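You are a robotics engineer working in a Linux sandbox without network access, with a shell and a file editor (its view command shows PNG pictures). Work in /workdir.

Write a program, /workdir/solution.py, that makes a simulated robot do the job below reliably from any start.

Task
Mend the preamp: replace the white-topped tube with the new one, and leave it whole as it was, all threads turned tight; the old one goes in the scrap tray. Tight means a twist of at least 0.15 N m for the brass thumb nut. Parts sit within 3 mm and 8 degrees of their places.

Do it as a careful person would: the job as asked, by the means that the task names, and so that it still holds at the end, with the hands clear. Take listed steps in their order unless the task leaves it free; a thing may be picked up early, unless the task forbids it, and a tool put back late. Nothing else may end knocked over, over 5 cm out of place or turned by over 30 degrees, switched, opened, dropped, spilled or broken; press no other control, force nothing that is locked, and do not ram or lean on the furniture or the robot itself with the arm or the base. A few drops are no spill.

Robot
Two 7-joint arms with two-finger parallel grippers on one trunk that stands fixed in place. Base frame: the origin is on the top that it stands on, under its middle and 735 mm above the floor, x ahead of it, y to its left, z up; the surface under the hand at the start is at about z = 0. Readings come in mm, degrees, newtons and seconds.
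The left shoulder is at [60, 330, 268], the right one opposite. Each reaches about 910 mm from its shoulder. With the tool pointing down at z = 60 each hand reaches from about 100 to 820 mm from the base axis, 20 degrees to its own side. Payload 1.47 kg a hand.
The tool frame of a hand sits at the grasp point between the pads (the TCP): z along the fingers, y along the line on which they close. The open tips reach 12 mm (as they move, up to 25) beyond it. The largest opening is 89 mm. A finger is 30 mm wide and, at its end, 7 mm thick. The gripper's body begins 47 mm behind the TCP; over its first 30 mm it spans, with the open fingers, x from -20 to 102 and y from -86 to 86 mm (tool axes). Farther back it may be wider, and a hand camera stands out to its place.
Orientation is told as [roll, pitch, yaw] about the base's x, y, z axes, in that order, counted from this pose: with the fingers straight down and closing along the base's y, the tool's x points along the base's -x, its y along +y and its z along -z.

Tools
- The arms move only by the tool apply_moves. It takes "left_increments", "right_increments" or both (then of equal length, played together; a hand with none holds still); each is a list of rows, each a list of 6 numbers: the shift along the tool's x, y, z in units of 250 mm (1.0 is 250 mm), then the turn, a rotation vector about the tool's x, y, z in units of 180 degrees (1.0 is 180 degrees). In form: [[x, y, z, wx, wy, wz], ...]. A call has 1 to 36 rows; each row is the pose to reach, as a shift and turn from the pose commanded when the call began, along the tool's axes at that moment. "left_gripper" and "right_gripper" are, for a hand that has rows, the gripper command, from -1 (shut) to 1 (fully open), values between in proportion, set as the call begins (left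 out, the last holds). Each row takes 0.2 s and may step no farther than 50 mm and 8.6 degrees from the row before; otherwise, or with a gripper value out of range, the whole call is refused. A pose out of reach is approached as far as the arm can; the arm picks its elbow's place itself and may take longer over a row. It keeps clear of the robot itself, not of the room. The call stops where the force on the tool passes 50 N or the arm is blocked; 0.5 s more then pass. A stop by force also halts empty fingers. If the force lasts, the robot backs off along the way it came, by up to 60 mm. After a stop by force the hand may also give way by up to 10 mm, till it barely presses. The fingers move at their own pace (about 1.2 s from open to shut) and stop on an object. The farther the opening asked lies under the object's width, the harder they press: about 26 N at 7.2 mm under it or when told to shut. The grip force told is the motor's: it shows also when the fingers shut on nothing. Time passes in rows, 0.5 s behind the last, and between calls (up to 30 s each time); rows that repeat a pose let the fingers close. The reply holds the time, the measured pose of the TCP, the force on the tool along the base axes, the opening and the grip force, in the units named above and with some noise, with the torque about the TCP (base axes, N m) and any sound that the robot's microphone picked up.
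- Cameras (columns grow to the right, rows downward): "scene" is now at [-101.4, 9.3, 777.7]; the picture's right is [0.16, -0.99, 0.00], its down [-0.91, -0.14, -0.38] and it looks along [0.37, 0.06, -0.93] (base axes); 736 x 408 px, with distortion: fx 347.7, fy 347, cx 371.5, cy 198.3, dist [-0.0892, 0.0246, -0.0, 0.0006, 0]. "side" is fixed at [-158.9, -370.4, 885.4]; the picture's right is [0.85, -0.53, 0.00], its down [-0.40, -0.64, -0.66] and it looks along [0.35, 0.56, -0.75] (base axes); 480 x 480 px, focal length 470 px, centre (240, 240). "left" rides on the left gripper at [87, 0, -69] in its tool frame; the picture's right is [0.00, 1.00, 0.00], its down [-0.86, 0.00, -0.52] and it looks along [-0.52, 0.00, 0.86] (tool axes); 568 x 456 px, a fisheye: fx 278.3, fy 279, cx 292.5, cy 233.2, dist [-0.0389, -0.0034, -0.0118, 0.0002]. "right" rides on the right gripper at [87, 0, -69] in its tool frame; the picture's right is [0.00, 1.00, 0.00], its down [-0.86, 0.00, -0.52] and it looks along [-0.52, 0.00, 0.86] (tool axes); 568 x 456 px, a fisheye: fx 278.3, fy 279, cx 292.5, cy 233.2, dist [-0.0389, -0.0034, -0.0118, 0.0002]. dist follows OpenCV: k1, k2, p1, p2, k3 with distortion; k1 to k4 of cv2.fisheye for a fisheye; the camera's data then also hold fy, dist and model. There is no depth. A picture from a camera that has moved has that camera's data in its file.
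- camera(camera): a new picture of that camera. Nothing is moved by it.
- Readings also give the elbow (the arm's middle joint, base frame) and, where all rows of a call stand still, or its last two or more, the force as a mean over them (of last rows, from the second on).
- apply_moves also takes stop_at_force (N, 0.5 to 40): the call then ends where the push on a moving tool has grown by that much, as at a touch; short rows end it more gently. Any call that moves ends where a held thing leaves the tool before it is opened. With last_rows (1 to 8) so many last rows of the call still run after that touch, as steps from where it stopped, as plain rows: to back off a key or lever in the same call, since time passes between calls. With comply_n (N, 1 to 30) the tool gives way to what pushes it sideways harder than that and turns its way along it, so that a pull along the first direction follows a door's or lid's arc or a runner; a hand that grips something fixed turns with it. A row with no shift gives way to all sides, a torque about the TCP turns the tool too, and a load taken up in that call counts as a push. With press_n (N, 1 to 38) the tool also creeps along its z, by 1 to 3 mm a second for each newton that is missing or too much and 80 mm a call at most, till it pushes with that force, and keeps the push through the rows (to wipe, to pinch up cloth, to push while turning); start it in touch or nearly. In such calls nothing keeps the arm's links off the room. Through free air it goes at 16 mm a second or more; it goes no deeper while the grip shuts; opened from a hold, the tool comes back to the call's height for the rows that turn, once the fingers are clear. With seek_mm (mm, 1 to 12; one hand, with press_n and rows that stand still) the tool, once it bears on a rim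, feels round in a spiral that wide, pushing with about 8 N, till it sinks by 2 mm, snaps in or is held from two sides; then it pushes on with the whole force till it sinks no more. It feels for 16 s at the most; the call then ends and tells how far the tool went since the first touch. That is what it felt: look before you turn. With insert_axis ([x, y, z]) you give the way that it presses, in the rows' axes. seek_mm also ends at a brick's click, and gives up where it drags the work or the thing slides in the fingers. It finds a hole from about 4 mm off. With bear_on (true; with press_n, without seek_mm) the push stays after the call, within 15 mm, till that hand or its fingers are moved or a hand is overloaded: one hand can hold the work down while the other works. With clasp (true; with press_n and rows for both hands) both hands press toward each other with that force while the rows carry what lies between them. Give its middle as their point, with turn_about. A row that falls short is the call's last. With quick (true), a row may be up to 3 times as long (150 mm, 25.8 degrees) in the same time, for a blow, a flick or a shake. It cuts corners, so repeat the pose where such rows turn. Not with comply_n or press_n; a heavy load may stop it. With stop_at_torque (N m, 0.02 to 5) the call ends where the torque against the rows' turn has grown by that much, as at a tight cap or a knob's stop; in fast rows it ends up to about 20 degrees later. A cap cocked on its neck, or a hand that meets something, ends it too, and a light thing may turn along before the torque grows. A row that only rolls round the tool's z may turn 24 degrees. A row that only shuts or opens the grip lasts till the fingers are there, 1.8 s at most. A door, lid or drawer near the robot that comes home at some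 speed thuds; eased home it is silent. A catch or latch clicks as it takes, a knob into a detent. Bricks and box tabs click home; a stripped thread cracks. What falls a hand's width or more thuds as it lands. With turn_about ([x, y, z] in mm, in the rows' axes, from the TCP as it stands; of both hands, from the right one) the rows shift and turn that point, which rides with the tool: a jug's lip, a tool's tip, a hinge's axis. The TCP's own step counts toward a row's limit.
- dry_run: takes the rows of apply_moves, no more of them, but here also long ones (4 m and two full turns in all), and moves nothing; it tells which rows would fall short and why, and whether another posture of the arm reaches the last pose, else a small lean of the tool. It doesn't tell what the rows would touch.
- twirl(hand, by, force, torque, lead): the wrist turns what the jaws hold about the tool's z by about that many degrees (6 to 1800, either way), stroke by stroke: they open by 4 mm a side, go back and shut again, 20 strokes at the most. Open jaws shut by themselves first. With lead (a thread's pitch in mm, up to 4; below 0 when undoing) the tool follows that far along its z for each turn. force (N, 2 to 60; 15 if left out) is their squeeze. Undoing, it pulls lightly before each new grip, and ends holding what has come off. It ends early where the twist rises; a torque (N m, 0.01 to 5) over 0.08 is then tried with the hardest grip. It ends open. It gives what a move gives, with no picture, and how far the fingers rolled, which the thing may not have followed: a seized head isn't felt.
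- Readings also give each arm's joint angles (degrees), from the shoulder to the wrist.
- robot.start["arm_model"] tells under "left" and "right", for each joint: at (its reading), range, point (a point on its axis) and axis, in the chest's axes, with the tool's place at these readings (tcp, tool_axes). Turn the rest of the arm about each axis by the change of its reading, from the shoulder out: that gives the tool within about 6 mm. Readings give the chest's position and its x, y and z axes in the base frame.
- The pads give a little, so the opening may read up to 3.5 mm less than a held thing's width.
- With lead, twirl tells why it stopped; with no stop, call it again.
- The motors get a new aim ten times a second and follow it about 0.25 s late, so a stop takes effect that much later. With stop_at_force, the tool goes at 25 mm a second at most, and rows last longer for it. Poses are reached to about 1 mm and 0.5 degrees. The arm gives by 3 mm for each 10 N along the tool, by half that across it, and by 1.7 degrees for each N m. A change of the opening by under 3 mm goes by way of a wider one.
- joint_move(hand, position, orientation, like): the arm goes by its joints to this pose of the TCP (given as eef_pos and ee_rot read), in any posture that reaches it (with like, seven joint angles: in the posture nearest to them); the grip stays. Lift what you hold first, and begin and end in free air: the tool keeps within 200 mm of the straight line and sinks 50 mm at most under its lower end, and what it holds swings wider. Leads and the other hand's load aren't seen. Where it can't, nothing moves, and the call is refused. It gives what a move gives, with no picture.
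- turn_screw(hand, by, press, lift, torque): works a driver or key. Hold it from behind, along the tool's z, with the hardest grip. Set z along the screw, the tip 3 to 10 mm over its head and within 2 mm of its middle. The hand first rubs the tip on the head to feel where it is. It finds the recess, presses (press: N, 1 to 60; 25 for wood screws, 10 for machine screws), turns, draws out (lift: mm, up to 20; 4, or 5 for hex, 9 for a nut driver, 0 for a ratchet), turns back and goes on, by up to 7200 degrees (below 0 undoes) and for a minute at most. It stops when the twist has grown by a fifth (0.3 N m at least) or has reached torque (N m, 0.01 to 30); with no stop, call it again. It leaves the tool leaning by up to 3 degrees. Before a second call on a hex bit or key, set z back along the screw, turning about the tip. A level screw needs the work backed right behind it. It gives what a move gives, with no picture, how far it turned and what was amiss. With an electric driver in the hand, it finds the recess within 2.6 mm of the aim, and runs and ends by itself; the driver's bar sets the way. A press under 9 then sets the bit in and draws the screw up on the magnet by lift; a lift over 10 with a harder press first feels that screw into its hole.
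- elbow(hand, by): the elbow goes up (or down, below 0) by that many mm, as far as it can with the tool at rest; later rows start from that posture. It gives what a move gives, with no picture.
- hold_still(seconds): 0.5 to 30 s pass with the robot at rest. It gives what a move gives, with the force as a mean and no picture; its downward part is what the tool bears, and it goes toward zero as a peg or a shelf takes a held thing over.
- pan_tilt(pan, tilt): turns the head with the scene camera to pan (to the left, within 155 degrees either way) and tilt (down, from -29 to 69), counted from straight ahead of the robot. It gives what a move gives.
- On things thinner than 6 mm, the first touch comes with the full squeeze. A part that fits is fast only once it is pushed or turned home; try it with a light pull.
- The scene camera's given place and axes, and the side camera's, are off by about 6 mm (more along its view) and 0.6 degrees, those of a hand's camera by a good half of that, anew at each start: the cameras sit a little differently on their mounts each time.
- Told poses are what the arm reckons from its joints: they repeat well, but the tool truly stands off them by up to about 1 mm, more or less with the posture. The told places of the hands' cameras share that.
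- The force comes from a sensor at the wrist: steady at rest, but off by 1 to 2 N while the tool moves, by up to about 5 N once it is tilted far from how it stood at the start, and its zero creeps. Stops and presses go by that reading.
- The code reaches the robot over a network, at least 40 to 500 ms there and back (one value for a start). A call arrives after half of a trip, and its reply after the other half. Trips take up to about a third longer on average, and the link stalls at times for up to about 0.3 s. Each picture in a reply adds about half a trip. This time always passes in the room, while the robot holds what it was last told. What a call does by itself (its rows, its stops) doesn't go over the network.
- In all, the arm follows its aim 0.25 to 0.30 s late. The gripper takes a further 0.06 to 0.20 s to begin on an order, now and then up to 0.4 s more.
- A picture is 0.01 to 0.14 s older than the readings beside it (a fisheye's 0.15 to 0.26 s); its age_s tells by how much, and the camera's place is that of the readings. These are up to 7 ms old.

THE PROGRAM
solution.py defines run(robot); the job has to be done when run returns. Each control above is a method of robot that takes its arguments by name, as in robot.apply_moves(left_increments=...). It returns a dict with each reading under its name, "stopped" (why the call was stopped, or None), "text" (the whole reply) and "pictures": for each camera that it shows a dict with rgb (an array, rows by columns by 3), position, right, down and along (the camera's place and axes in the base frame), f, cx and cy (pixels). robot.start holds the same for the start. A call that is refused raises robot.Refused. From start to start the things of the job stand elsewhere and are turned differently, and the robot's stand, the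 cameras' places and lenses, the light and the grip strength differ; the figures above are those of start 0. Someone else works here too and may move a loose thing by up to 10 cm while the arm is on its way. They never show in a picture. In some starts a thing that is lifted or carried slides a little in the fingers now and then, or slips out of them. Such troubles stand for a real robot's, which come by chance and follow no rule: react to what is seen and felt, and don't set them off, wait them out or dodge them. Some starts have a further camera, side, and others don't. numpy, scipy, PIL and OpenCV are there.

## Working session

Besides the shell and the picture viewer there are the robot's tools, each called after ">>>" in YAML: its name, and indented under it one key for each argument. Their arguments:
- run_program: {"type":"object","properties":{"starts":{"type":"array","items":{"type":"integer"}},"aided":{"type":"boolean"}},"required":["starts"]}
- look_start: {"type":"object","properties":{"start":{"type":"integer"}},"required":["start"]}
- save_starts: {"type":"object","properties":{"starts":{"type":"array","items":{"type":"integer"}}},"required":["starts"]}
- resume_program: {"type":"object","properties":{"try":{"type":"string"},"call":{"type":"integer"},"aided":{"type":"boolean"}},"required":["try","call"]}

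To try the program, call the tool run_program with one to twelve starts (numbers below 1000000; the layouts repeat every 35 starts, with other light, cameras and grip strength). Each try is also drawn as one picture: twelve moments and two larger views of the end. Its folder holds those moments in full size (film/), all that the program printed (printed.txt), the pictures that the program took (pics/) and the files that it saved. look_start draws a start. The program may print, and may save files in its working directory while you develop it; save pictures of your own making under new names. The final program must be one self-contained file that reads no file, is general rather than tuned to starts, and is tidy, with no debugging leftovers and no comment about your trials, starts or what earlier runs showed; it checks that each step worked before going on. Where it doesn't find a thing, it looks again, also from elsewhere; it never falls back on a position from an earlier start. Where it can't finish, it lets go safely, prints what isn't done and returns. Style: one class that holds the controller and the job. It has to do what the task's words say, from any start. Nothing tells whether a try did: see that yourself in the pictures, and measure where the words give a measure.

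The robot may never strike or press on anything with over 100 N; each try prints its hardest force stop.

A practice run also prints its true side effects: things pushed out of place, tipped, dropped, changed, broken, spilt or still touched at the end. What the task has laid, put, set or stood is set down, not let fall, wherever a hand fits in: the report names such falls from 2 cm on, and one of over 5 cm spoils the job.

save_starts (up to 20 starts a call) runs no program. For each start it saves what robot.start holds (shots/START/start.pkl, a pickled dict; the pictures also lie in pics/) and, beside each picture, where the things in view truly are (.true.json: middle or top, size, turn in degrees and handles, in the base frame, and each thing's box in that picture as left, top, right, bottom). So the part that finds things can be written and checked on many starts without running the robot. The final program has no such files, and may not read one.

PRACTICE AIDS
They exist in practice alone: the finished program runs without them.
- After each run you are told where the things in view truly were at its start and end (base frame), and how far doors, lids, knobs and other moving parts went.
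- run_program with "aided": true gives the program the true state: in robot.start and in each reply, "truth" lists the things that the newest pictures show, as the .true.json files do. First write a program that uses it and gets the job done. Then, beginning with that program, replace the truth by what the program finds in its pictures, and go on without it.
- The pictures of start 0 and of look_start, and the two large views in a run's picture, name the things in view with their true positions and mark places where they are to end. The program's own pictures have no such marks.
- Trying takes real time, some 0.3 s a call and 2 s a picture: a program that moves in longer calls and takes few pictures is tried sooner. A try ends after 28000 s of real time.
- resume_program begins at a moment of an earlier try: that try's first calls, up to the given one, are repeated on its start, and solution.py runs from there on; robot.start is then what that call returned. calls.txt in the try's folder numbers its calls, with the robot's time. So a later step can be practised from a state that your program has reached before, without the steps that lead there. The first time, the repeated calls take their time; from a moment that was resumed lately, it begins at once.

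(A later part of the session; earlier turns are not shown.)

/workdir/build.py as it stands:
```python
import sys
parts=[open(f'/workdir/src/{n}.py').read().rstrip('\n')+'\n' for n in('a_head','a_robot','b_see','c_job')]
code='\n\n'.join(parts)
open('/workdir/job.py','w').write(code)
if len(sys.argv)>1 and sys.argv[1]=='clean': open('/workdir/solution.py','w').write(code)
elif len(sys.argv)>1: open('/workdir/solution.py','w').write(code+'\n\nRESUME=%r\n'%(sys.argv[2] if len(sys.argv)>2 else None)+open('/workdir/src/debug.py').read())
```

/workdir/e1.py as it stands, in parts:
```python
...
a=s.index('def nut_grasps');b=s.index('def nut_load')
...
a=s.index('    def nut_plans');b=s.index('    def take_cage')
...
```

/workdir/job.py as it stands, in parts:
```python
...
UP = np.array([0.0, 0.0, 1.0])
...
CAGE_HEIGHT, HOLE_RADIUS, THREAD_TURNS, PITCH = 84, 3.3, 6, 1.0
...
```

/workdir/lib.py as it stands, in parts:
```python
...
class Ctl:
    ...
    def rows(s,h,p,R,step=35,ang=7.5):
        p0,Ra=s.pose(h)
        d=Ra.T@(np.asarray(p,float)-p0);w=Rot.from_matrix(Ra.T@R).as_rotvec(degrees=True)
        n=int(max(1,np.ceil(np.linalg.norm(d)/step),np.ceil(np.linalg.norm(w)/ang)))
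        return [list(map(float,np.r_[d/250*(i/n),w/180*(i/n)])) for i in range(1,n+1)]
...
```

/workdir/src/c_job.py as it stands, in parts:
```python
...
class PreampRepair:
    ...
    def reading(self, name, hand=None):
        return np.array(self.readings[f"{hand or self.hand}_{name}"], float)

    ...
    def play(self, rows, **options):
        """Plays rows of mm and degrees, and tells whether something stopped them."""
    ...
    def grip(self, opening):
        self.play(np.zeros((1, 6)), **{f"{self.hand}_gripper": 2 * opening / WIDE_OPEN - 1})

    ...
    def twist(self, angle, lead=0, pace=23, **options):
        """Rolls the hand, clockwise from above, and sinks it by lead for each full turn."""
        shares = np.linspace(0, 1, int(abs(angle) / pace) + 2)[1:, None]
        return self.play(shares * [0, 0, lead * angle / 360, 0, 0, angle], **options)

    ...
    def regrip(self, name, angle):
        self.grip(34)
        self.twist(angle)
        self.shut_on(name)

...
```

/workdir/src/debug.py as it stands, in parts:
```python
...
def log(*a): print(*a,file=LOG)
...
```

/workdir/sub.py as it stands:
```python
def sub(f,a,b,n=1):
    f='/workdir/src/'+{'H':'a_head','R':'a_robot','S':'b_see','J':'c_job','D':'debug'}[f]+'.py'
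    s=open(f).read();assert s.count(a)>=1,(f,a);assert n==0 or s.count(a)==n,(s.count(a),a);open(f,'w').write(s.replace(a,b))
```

```bash
cd /workdir && cat t24.py && python3 t24.py 043 2>&1 | cut -c1-220 | head -70; grep -c '^!!' runs/043*/log.txt
```

```text
"when things other than nuts moved"
import pickle,glob,sys,numpy as np
for r in sorted(glob.glob('/workdir/runs/'+sys.argv[1]+'*')):
    last=None;ln=0
    for f in sorted(glob.glob(r+'/v*.pkl')):
        p=pickle.load(open(f,'rb'));T=[np.array(t['centre']) for t in p['truth'] or [] if t['name']=='tube preamp']
        if T:
            if last is not None and np.linalg.norm(T[0]-last)>1.5: print(r[14:],ln,'->',int(f[-8:-4]),last,T[0])
            last=T[0];ln=int(f[-8:-4])
043_start71 384 -> 401 [219. 149.  72.] [217. 150.  72.]
runs/043_start70/log.txt:0
runs/043_start71/log.txt:0
runs/043_start72/log.txt:0
runs/043_start73/log.txt:0
runs/043_start74/log.txt:0
runs/043_start75/log.txt:1
runs/043_start76/log.txt:0
runs/043_start77/log.txt:0
runs/043_start78/log.txt:0
runs/043_start79/log.txt:0
runs/043_start80/log.txt:0
runs/043_start81/log.txt:0
```

```bash
cd /workdir && grep -n '^##' runs/043_start72/log.txt | cut -c1-140; cat lg.sh
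```

```text
1:## find the preamp and the tray after call 0 04:57:05 preamp None
55:## stand the new tube ready after call 41 04:59:27 preamp [246.  200.4   0.1]
148:## take off the left nut after call 145 05:03:32 preamp [246.  200.4   0.1]
263:## take off the right nut after call 214 05:06:23 preamp [246.  200.4   0.1]
383:## take off the cage after call 284 05:08:53 preamp [246.  200.4   0.1]
404:## lay the nuts ready after call 306 05:09:36 preamp [246.8 202.5  -0.1]
406:## put the old tube in the tray after call 306 05:09:36 preamp [246.8 202.5  -0.1]
454:## fit the new tube after call 355 05:11:07 preamp [246.6 202.2   0.1]
505:## put the cage back after call 406 05:12:38 preamp [246.7 202.5   0.1]
548:## tighten the right nut after call 449 05:14:09 preamp [246.2 202.2   0.6]
710:## tighten the left nut after call 556 05:18:13 preamp [246.2 202.2   0.6]
865:## try both nuts again after call 660 05:21:53 preamp [246.2 202.2   0.6]
899:## move the hands clear after call 689 05:22:57 preamp [246.2 202.2   0.6]
#!/bin/bash
# lg.sh RUN FROM TO : compact log lines between call numbers
awk -v a=$2 -v b=$3 '{if($1~/^[0-9]+$/)n=$1} n>=a&&n<=b' runs/$1/log.txt | grep -v ' PIC \|   truth' | sed 's/\[ */[/g; s/  */ /g; s/\. / /g; s/\.\]/]/g' | sed 's/ q \[.*\] \(STOP\|heard\|$\)/ \1/' | cut -c1-${4:-170}
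```

```bash
cd /workdir && ./lg.sh 043_start72 160 212 150 | grep -v nuts; echo; ./lg.sh 043_start72 505 556 150 | grep -v nuts
```

```text
160 t337 r 1 {'gripper': -1.0} [245.4 268.7 150.6] [0 0 113] F [-0.7 -0.8 0.2] Mz -0.01 w 23.2 
161 t340 r 8 [246.5 266.8 151.3] [0 -0 -67] F [-1.2 -5.3 1.6] Mz -0.02 w 23.2 
162 t341 r 1 {'gripper': -0.24} [246.5 266.8 151.2] [0 -0 -67] F [0.1 0 -0.1] Mz -0.01 w 34.4 
163 t343 r 8 [246.5 268.6 151.1] [0 -0 113] F [0.3 -0.2 0.1] Mz -0.01 w 34.4 
164 t344 r 1 {'gripper': -1.0} [245.8 268.7 151.2] [0 -0 113] F [-1.1 -1 0.3] Mz -0.01 w 23.2 
165 t347 r 8 [246.5 267.3 151.5] [-0 -0 -67] F [-1 -5 0.1] Mz -0.03 w 23.2 
166 t348 r 1 {'gripper': -0.24} [246.5 267.3 151.5] [-0 -0 -67] F [0.2 0.1 0 ] Mz 0.0 w 34.4 
167 t350 r 8 [246.1 268.8 151.7] [0 -0 113] F [0.1 -0.2 -0.1] Mz -0.01 w 34.4 
168 t352 r 1 {'gripper': -1.0} [245.8 268.7 151.7] [0 -0 113] F [-0.6 -0.7 0.1] Mz -0.01 w 23.2 
169 t354 r 8 [246.5 267.4 152.3] [0 -0 -67] F [-0.6 -3.3 0.6] Mz -0.03 w 23.2 
170 t355 r 1 {'gripper': -0.24} [246.2 268.7 152.4] [0 -0 -67] F [0.2 0.1 -0.1] Mz 0.0 w 34.4 
171 t357 r 8 [245.8 268.8 152.9] [0 0 113] F [0 0.1 0 ] Mz 0.0 w 34.4 
172 t359 r 1 {'gripper': -1.0} [245.7 268.7 152.5] [0 0 113] F [0.7 0.2 -0.3] Mz -0.02 w 23.2 
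173 t361 r 8 [246.5 267.4 152.8] [0 -0 -67] F [1.3 -3.1 0.5] Mz -0.01 w 23.2 
174 t362 r 1 {'gripper': -0.24} [245.4 268.6 153.3] [0 -0 -67] F [0.6 -0.1 0.1] Mz 0.0 w 34.4 
175 t364 r 8 [246.2 268.7 153.6] [0 0 113] F [0.2 -0.1 0 ] Mz 0.0 w 34.4 
176 t366 r 1 {'gripper': -1.0} [246 268.6 153.2] [0 0 113] F [0.1 -0.2 -0.1] Mz -0.01 w 23.2 
177 t368 r 8 [246.4 267.9 153.6] [0 -0 -67] F [-0.1 -2.7 1 ] Mz 0.0 w 23.2 
178 t369 r 1 {'gripper': -0.24} [246.1 268.9 153.3] [0 -0 -67] F [0.3 0.1 0 ] Mz -0.01 w 34.4 
179 t371 r 8 [246 268.5 153.1] [-0 -0 113] F [-0.5 0.2 0.1] Mz -0.01 w 34.4 
180 t373 r 1 {'gripper': -1.0} [245.8 269 153.1] [0 0 113] F [-0.4 0.3 -0.2] Mz -0.02 w 23.2 
181 t375 r 8 [246.5 267.6 153.3] [0 -0 -67] F [0.4 -2.7 -0.1] Mz 0.0 w 23.2 
182 t376 r 1 {'gripper': -0.24} [245.8 268.7 154.1] [0 0 -67] F [0.5 0 0 ] Mz 0.0 w 34.4 
183 t378 r 8 [246 269.3 154.3] [0 -0 112] F [0.6 -0.3 0.5] Mz 0.0 w 34.4 
184 t380 r 1 {'gripper': -1.0} [246 268.8 153.9] [0 -0 113] F [0.9 0.1 -0.1] Mz -0.02 w 23.2 
185 t382 r 8 [246.5 267.8 154.3] [0 -0 -67] F [-0.4 -3.3 0.4] Mz -0.03 w 23.2 
186 t383 r 1 {'gripper': -0.24} [245.4 268.7 154.1] [0 0 -67] F [0.3 -0.4 0.1] Mz -0.01 w 34.4 
187 t386 r 8 [245.7 269.1 154.4] [0 -0 113] F [0.2 -0.2 0 ] Mz 0.0 w 34.4 
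188 t387 r 1 {'gripper': -1.0} [245.9 269.1 154.3] [0 0 113] F [1.3 0.7 -0.1] Mz 0.0 w 23.2 
189 t389 r 8 [246.5 267.7 154.9] [0 -0 -67] F [0.7 -2.9 0.7] Mz -0.01 w 23.2 
190 t391 r 1 {'gripper': -0.24} [245.5 269 155.1] [-0 0 -67] F [0.2 -0.1 0 ] Mz -0.01 w 34.4 
191 t393 r 8 [245 269.3 155.6] [-0 0 113] F [0.3 0.2 -0.5] Mz -0.01 w 34.4 
192 t394 r 1 {'gripper': -1.0} [245.7 269.2 155.3] [-0 0 113] F [1 0.4 -0.1] Mz -0.01 w 23.2 
193 t396 r 8 [246.5 267.5 155.4] [0 -0 -67] F [0.3 -2.8 0.6] Mz 0.02 w 23.2 
194 t398 r 1 {'gripper': -0.24} [245.7 269 155.3] [0 -0 -67] F [0.2 0 -0.1] Mz -0.01 w 34.4 
195 t400 r 8 [245.5 268.7 155 ] [0 0 113] F [-0.5 0.5 -0.2] Mz -0.01 w 34.4 
196 t401 r 1 {'gripper': -1.0} [245.9 268.9 155.3] [-0 0 113] F [0.3 -0.2 -0.2] Mz -0.02 w 23.2 
197 t404 r 8 [246.2 268.4 155.7] [0 -0 -67] F [0.3 -3.5 0.7] Mz 0.02 w 23.2 
198 t405 r 1 {'gripper': -0.24} [246.3 268.4 155.6] [0 -0 -67] F [0.2 -0.2 -0.4] Mz -0.01 w 34.4 
199 t407 r 8 [245.8 268.4 156.2] [0 0 113] F [0.2 0.3 -0.3] Mz -0.01 w 34.4 
200 t409 r 1 {'gripper': -1.0} [245.8 269.2 156.3] [0 0 113] F [0.3 -0.3 0 ] Mz -0.03 w 23.2 
201 t411 r 8 [246.3 267.9 156.4] [0 -0 -67] F [-0.1 -3.2 0.5] Mz -0.01 w 23.2 
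202 t412 r 1 {'gripper': -0.24} [246.2 269.1 156.2] [0 0 -67] F [0.3 -0.1 -0.3] Mz 0.0 w 34.4 
203 t414 r 8 [246 269 156.1] [0 0 113] F [0.1 -0.4 -0.3] Mz 0.0 w 34.4 
204 t416 r 1 {'gripper': -1.0} [245.9 269.2 156.1] [0 0 113] F [0.7 0.6 -0.2] Mz -0.03 w 23.2 
205 t418 r 8 [246.2 268.6 156.4] [0 -0 -67] F [0.2 -2.2 0.1] Mz -0.01 w 23.2 
206 t420 r 7 {'stop_at_force': 5} [246 268.6 162.5] [0 0 -67] F [0.2 0.2 -0.8] Mz 0.0 w 23.2 
207 t424 r 15 {'stop_at_force': 9} [245.2 268.6 233.3] [0 0 -67] F [0.1 0.1 -0.5] Mz -0.01 w 23.2 
209 t429 r 22 [285.7 144.7 213.3] [0 -0 -146] F [0.2 0.1 -0.8] Mz -0.01 w 23.2 
210 t433 r 18 [285.6 42 107.2] [0 0 158] F [0.3 -0.3 -0.9] Mz -0.01 w 23.2 
211 t436 r 13 {'stop_at_force': 5} [285.1 42 44 ] [0 0 158] F [0.5 -0.2 -0.7] Mz 0.0 w 23.2 
212 t438 r 10 {'stop_at_force': 4} [285.3 41.5 36.8] [0 0 158] F [0.2 -0.2 0 ] Mz -0.01 w 23.2 STOP stopped in row 6 (right hand): the force on the to

505 t924 r 13 {'stop_at_torque': 0.12} [246.8 134 154.9] [0 0 108] F [-0.5 -2.6 -0.1] Mz 0.02 w 23.2 
506 t926 r 1 {'gripper': -0.24} [246.9 135 154.8] [0 0 108] F [0.3 0.5 -1 ] Mz 0.0 w 34.4 
507 t928 r 8 [247.5 135 155 ] [0 0 -72] F [0.4 0.4 -0.6] Mz 0.0 w 34.4 
508 t929 r 1 {'gripper': -1.0} [246.5 134.9 154.8] [0 -0 -72] F [-1.5 -0.3 -0.6] Mz -0.02 w 23.2 
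509 t932 r 13 {'stop_at_torque': 0.12} [246.8 134.6 154.3] [0 0 108] F [-0.4 -2.6 -0.4] Mz 0.02 w 23.2 
510 t934 r 1 {'gripper': -0.24} [246.8 135.3 154.5] [-0 0 108] F [0.5 0.2 -1 ] Mz 0.0 w 34.4 
511 t936 r 8 [246.2 135.1 154.2] [0 -0 -72] F [0.3 0.3 -0.4] Mz -0.01 w 34.4 
512 t938 r 1 {'gripper': -1.0} [246.3 135.3 154.3] [0 -0 -72] F [0.8 0.7 -0.5] Mz -0.01 w 23.2 
513 t941 r 13 {'stop_at_torque': 0.12} [246.9 134.1 154 ] [0 0 108] F [0.2 -2.3 0.6] Mz 0.02 w 23.2 
514 t942 r 1 {'gripper': -0.24} [246.6 135.3 153.7] [0 0 108] F [0.6 0 -1 ] Mz 0.0 w 34.4 
515 t944 r 8 [246.2 135.5 154 ] [0 0 -72] F [0.3 0.2 -0.4] Mz -0.01 w 34.4 
516 t945 r 1 {'gripper': -1.0} [246.4 135.5 154 ] [0 0 -72] F [1.1 0.8 -1 ] Mz -0.01 w 23.2 
517 t948 r 13 {'stop_at_torque': 0.12} [246.7 134.2 153.7] [-0 0 108] F [0.6 -2.5 0.3] Mz 0.01 w 23.2 
518 t950 r 1 {'gripper': -0.24} [246.6 135.1 153.5] [-0 -0 108] F [0.2 0.3 -0.7] Mz -0.01 w 34.4 
519 t952 r 8 [246.5 135 153.9] [0 0 -72] F [0 0.8 -0.6] Mz -0.01 w 34.4 
520 t953 r 1 {'gripper': -1.0} [246.3 135 153.7] [0 0 -72] F [0.5 0.5 -0.9] Mz -0.03 w 23.2 
521 t956 r 13 {'stop_at_torque': 0.12} [246.5 134.8 153.2] [0 0 108] F [-0.2 -2.4 -0.1] Mz 0.01 w 23.2 
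522 t957 r 1 {'gripper': -0.24} [246.8 134.8 152.4] [-0 0 108] F [0.5 0.4 -0.9] Mz 0.0 w 34.4 
523 t960 r 8 [246.5 135.6 152.8] [0 0 -72] F [0.3 0.3 -0.7] Mz 0.0 w 34.4 
524 t961 r 1 {'gripper': -1.0} [246.3 135.5 152.7] [0 0 -72] F [-0.6 -0.2 -0.5] Mz -0.02 w 23.2 
525 t964 r 13 {'stop_at_torque': 0.12} [246.8 134.5 152.2] [0 0 108] F [0.5 -3 0.4] Mz 0.01 w 23.2 
526 t965 r 1 {'gripper': -0.24} [246.2 135.3 152.3] [-0 0 108] F [0.4 0.5 -0.7] Mz 0.0 w 34.4 
527 t968 r 8 [246.1 135.5 152.3] [0 0 -72] F [0.4 0.3 -0.7] Mz -0.01 w 34.4 
528 t969 r 1 {'gripper': -1.0} [246.3 135.3 152.4] [0 0 -72] F [-0.3 0.1 -0.2] Mz -0.02 w 23.2 
529 t972 r 13 {'stop_at_torque': 0.12} [246.7 134.4 151.8] [-0 0 108] F [-0.3 -2.8 0.2] Mz 0.02 w 23.2 
530 t973 r 1 {'gripper': -0.24} [246.6 135.4 151.8] [0 0 108] F [0.4 0.5 -0.9] Mz 0.0 w 34.4 
531 t975 r 8 [246.3 135 151.9] [0 -0 -72] F [0.5 0.6 -1 ] Mz -0.01 w 34.4 
532 t976 r 1 {'gripper': -1.0} [246.5 134.9 151.7] [0 -0 -72] F [0.6 0.7 -0.9] Mz 0.0 w 23.2 
533 t980 r 13 {'stop_at_torque': 0.12} [246.6 134.6 151.1] [-0 0 108] F [-0.1 0.3 -0.7] Mz -0.03 w 23.2 
534 t981 r 1 {'gripper': -0.24} [246.6 134.6 151.1] [-0 0 108] F [0.3 0.5 -0.8] Mz -0.01 w 34.4 
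535 t983 r 8 [246.9 135.5 151.5] [0 0 -72] F [0.6 0.4 -1 ] Mz -0.01 w 34.4 
536 t985 r 1 {'gripper': -1.0} [246.5 135.4 151 ] [0 -0 -72] F [-1 -0.2 -0.8] Mz -0.01 w 23.2 
537 t988 r 13 {'stop_at_torque': 0.12} [246.6 134.6 150.7] [-0 0 108] F [0 -2.6 0.5] Mz 0.06 w 23.2 
538 t989 r 1 {'gripper': -0.24} [246.6 135.7 150.7] [-0 0 108] F [0.4 0.3 -1 ] Mz -0.01 w 34.4 
539 t991 r 8 [246.7 135.3 150.8] [0 0 -72] F [0.2 0.4 -0.6] Mz -0.01 w 34.4 
540 t993 r 1 {'gripper': -1.0} [246.5 135.3 150.7] [0 0 -72] F [0.3 -0.1 -0.6] Mz -0.01 w 23.2 
541 t994 r 13 {'stop_at_torque': 0.12} [246.5 135.3 150.7] [0 0 -85] F [0.1 0 -0.5] Mz -0.09 w 23.2 STOP stopped in row 3 (right hand): the torque gre
542 t995 r 1 {'gripper': -0.24} [246.5 135.3 150.6] [0 0 -85] F [0.3 0.3 -0.7] Mz 0.0 w 34.4 
543 t996 r 1 [246.6 135.4 150.5] [0 0 -72] F [0.2 0.4 -1 ] Mz 0.0 w 34.4 
544 t997 r 1 {'gripper': -1.0} [246.4 135.6 150.6] [0 0 -72] F [-0.6 0.2 -0.9] Mz -0.04 w 24.4 
 twirl: ['fingers rolled: 20.0', 'stopped: the twist at the wrist rose to the torque asked for']
545 t1009 r J {'by': 90, 'torque': 0.28, 'lead': 1.0} [246.6 135.7 150.5] [0 0 -94] F [0.3 0.3 -0.8] Mz -0.01 w 37.2 STOP the twist at the wrist rose 
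546 t1011 r 5 [246.6 135.7 220.1] [0 0 -94] F [0.6 0.3 -1.1] Mz -0.01 w 37.2 
548 t1012 r 1 {'gripper': 0.01} [246.6 135.8 219.9] [0 0 -94] F [0.4 0.3 -0.9] Mz -0.01 w 45.2 
549 t1014 r 5 [247 134.2 194.3] [0 0 -72] F [0.3 0.4 -0.8] Mz 0.0 w 45.2 
550 t1014 r 1 [246.9 134.2 194.5] [0 0 -72] F [0.3 0.4 -1 ] Mz 0.0 w 45.2 
553 t1020 r 22 [246.9 133.7 193.9] [-0 0 136] F [0.2 -0.1 -0.8] Mz -0.02 w 45.2 
554 t1022 r 5 [246.5 134 193.5] [0 -0 108] F [0.3 0 -1 ] Mz 0.0 w 45.2 
555 t1022 r 1 [246.6 134 193.5] [0 -0 108] F [0.4 0.2 -1.2] Mz 0.0 w 45.2 
 = fit_nut [246.87, 135.73, 136.06] 0.72
## tighten the left nut after call 556 05:18:13 preamp [246.2 202.2 0.6]
```

```bash
cd /workdir && cat > t25.py <<'E'
"lateral forces in nut strokes"
import re,sys,glob,numpy as np
np.set_printoptions(precision=1,suppress=True)
for f in sorted(glob.glob('runs/'+sys.argv[1]+'*/log.txt')):
    out=[];ph=None;rows={}
    for l in open(f):
        if l.startswith('##'): ph=l[3:].split(' after')[0]
        m=re.match(r'(\d+) t\d+ r (\d+) (\{.*?\})? ?\[(.*?)\] \[(.*?)\] F \[(.*?)\] Mz \S+ w (\S+)',l)
        if m and 'nut' in ph:
            p=np.array(m[4].split(),float);F=np.array(m[6].split(),float);w=float(m[7]);n=int(m[2])
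            if 148<p[2]<158:
                k='end' if n in(8,13) and w<26 else 'start' if n==1 and w<26 else 'open' if n==1 else None
                if k: rows.setdefault(ph,{}).setdefault(k,[]).append(F[:2])
    for ph,r in rows.items():
        if len(r.get('end',[]))>4:
            z=np.mean(r['open'],0);out.append(f"{np.mean(r['start'],0)-z}{np.mean(r['end'],0)-z}")
    print(f[5:16],' | '.join(out))
E
python3 t25.py 043
```

```text
043_start70 [-0.8 -0.4][0.  0.5] | [-0.6 -0.2][-0.1  0. ] | [-0.3 -0.1][-0.  -0.1] | [-0.1 -0.4][-0.1  0.7]
043_start71 [-0.5 -0.3][0.  1.6] | [-0.  0.][0.1 0.3] | [-0.3 -0.1][-0.3  0.8] | [0.5 0.4][-0.1  1.2]
043_start72 [-0.1 -0. ][-0.3 -3.3] | [-0.9 -0.3][-0.9 -3.2] | [-0.5 -0.3][-0.3 -2.8] | [-0.3 -0.2][ 0.6 -3.1]
043_start73 [0.1 0.2][0.5 0.5] | [0.8 0.1][0.2 0.5] | [0.2 0.2][ 0.1 -0.9] | [0.4 0.2][0.2 0.3]
043_start74 [-0.1  0.2][-0.   0.2] | [-0.7 -0.3][-0.2  0.5] | [-0.4  0.1][-0.5 -0.5] | [-0.1 -0.1][-0.1  1.4]
043_start75 [0.4 0.4][0.2 0. ] | [0.3 0.1][ 0.3 -0.5] | [-0.1  0.1][-0.2 -1.2] | [0.6 0.3][0.3 0.3]
043_start76 [-0.4 -0.1][0.1 1.1] | [-0.7 -0.1][-0.3 -0.1] | [-0.3 -0.2][0.  0.1] | [0.6 0.5][-0.1  0.2]
043_start77 [-0.8 -0.4][-0.1  1.6] | [-0.5  0.2][-0.1  0.7] | [-0.2 -0.1][-0.1 -0.4] | [0.2 0.2][0.  1.7]
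043_start78 [-0.8 -0.4][-0.9 -0.9] | [ 0.1 -0. ][-0.5 -1.7] | [-1.  -0.4][-0.6 -1.6] | [-0.4 -0.2][-0.2 -0.3]
043_start79 [0.8 0.5][ 0.3 -0.6] | [-0.4 -0.1][0.3 0.2] | [0.2 0.3][ 0.1 -0.7] | [0.4 0.4][0.4 0.5]
043_start80 [-0.7 -0.3][-0.3 -0.7] | [-0.5 -0.4][-0.6 -1.9] | [-0.3 -0.2][ 0.  -0.8] | [-0.6 -0.4][-0.4  0. ]
043_start81 [-0.3 -0.3][-0.4 -0.9] | [-1.2 -0.4][-0.8 -1.8] | [-0.7 -0.3][-0.5 -2. ] | [0.2 0.1][ 0.1 -0.9]
```

```bash
cd /workdir && for r in runs/03[0-9]* runs/04[0-3]*; do [ -f $r/log.txt ] && n=$(grep '^!!' $r/log.txt | cut -c4-60 | tr '\n' ';') && [ -n "$n" ] && echo "${r:5} $n"; done | grep -v '^042' | cut -c1-260; ls runs | wc -l
```

```text
031_start0 the fingers found no room round the old tube;the fingers found no room round the old tube;the fingers found no room round the old tube;the fingers found no room round the old tube;
031_start10 the cage doesn't go over the tubes and its studs;
031_start12 the left nut slipped out;the hand was stopped (stopped in row 1 (right hand): the ;the left nut isn't to be seen;the left nut isn't to be seen;the left nut isn't to be seen;
031_start18 the left nut slipped out;the fingers found no room round the old tube;the fingers found no room round the old tube;the fingers found no room round the old tube;the fingers found no room round the old tube;
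031_start22 the fingers found no room round the new tube;the fingers found no room round the new tube;the fingers found no room round the new tube;the fingers found no room round the new tube;
031_start23 the fingers found no room round the old tube;the fingers found no room round the old tube;the fingers found no room round the old tube;the fingers found no room round the old tube;
031_start24 the fingers found no room round the new tube;the open fingers met something;the fingers missed the new tube;the fingers found no room round the new tube;
031_start6 the fingers found no room round the old tube;the fingers found no room round the old tube;the fingers found no room round the old tube;the fingers found no room round the old tube;
033_start0 there is no clear way for the arm;there is no clear way for the arm;the right nut slipped out;the fingers found no room round the right nut;the fingers found no room round the right nut;the fingers found no room round the right nut;the fingers found
033_start12 the new tube's pins don't go in;the fingers missed the right nut;
033_start22 the tray isn't where it was;the new tube's pins don't go in;
033_start23 the cage slipped out;the cage isn't to be seen;the cage isn't to be seen;the cage isn't to be seen;
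033_start24 the fingers found no room round the new tube;the fingers found no room round the new tube;the fingers found no room round the new tube;there is no clear way for the arm;
035_start0 the fingers found no room round the right nut;the new tube's pins don't go in;the new tube's pins don't go in;the new tube's pins don't go in;the new tube's pins don't go in;
036_start0 the left nut slipped out;the right nut slipped out;the fingers found no room round the left nut;the fingers found no room round the left nut;the fingers found no room round the left nut;the fingers found no room round the left nut;
036_start1 the cage isn't where it was;the cage isn't where it was;the cage isn't where it was;the cage isn't where it was;
036_start13 the right nut slipped out;the fingers missed the right nut;the left nut slipped out;
036_start23 the right nut slipped out;
036_start24 the fingers found no room round the new tube;the fingers found no room round the new tube;the fingers found no room round the new tube;the fingers found no room round the new tube;
036_start3 the cage doesn't go over the tubes and its studs;
038_start27 the cage doesn't go over the tubes and its studs;the cage didn't meet the ground where it should;the cage didn't meet the ground where it should;the cage didn't meet the ground where it should;the cage slipped out;
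039_start29 the cage slipped out;the right nut slipped out;
039_start30 the fingers missed the left nut;
039_start31 the left nut slipped out;the cage slipped out;the cage slipped out;the fingers found no room round the left nut;the fingers found no room round the left nut;
039_start32 the right nut slipped out;
039_start54 the right nut slipped out;the left nut slipped out;the fingers found no room round the left nut;the fingers found no room round the left nut;the fingers found no room round the left nut;
041_start31 the right nut slipped out;
043_start75 the left nut slipped out;
126
```

```bash
cd /workdir && cp -r src src_bak043 && python3 - <<'E'
from sub import sub
sub('J','''    def twist(self, angle, lead=0, pace=23, **options):
        """Rolls the hand, clockwise from above, and sinks it by lead for each full turn."""
        shares = np.linspace(0, 1, int(abs(angle) / pace) + 2)[1:, None]
        return self.play(shares * [0, 0, lead * angle / 360, 0, 0, angle], **options)
''','''    def twist(self, angle, shift=(0, 0, 0), pace=23, **options):
        """Rolls the hand, clockwise from above, and shifts it on the way."""
        shares = np.linspace(0, 1, int(abs(angle) / pace) + 2)[1:, None]
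        return self.play(shares * np.r_[shift @ self.aim.tool, 0, 0, angle], **options)
''')
sub('J','''    def regrip(self, name, angle):
        self.grip(34)
        self.twist(angle)
''','''    def regrip(self, name, angle):
        """Takes a new hold of a nut, and gives way to its pull so as not to drag the preamp along."""
        pull = self.reading("force")
        self.grip(34)
        pull -= self.reading("force")
        self.twist(angle, np.clip(0.2 * pull, -0.6, 0.6) * (1, 1, 0))
''')
sub('J','self.twist(-180, PITCH)','self.twist(-180, UP * PITCH / 2)')
sub('J','self.twist(180, PITCH, 15, stop_at_torque=0.12)','self.twist(180, -UP * PITCH / 2, 15, stop_at_torque=0.12)')
E
python3 build.py dev; grep -n 'twist(' src/c_job.py
```

```text
136:    def twist(self, angle, shift=(0, 0, 0), pace=23, **options):
598:        self.twist(angle, np.clip(0.2 * pull, -0.6, 0.6) * (1, 1, 0))
606:            self.twist(-180, UP * PITCH / 2)
761:            self.twist(askew, pace=3, stop_at_torque=0.15)
829:            snug = not snug and self.twist(180, -UP * PITCH / 2, 15, stop_at_torque=0.12)
```

```bash
cd /workdir && python3 - <<'E'
import ast,re
src=open('job.py').read();t=ast.parse(src)
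names=[]
for n in t.body:
    if isinstance(n,(ast.FunctionDef,ast.ClassDef)): names.append(n.name)
    if isinstance(n,ast.ClassDef): names+=[m.name for m in n.body if isinstance(m,ast.FunctionDef)]
    if isinstance(n,ast.Assign): names+=[x.id for tt in n.targets for x in ast.walk(tt) if isinstance(x,ast.Name)]
    if isinstance(n,(ast.Import,ast.ImportFrom)): names+=[a.asname or a.name for a in n.names]
print('once:',[n for n in names if len(re.findall(r'\b'+n+r'\b',src))<2])
for f in ast.walk(t):
    if isinstance(f,ast.FunctionDef):
        st={x.id for x in ast.walk(f) if isinstance(x,ast.Name) and isinstance(x.ctx,ast.Store)}|{a.arg for a in f.args.args}
        ld={x.id for x in ast.walk(f) if isinstance(x,ast.Name) and isinstance(x.ctx,ast.Load)}
        if st-ld-{'_','self'}: print(f.name,'unused',st-ld-{'_','self'})
        sh=st&set(names)-{m.name for c in t.body if isinstance(c,ast.ClassDef) for m in c.body if isinstance(m,ast.FunctionDef)}
        if sh: print(f.name,'shadows',sh)
L=src.split('\n');print(len(L),[ (i+1,len(l)) for i,l in enumerate(L) if len(l)>115])
E
```

```text
once: ['__init__']
spot_tray unused {'size'}
feel_into shadows {'rim'}
1729 [(619, 116), (816, 116), (1394, 116)]
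```

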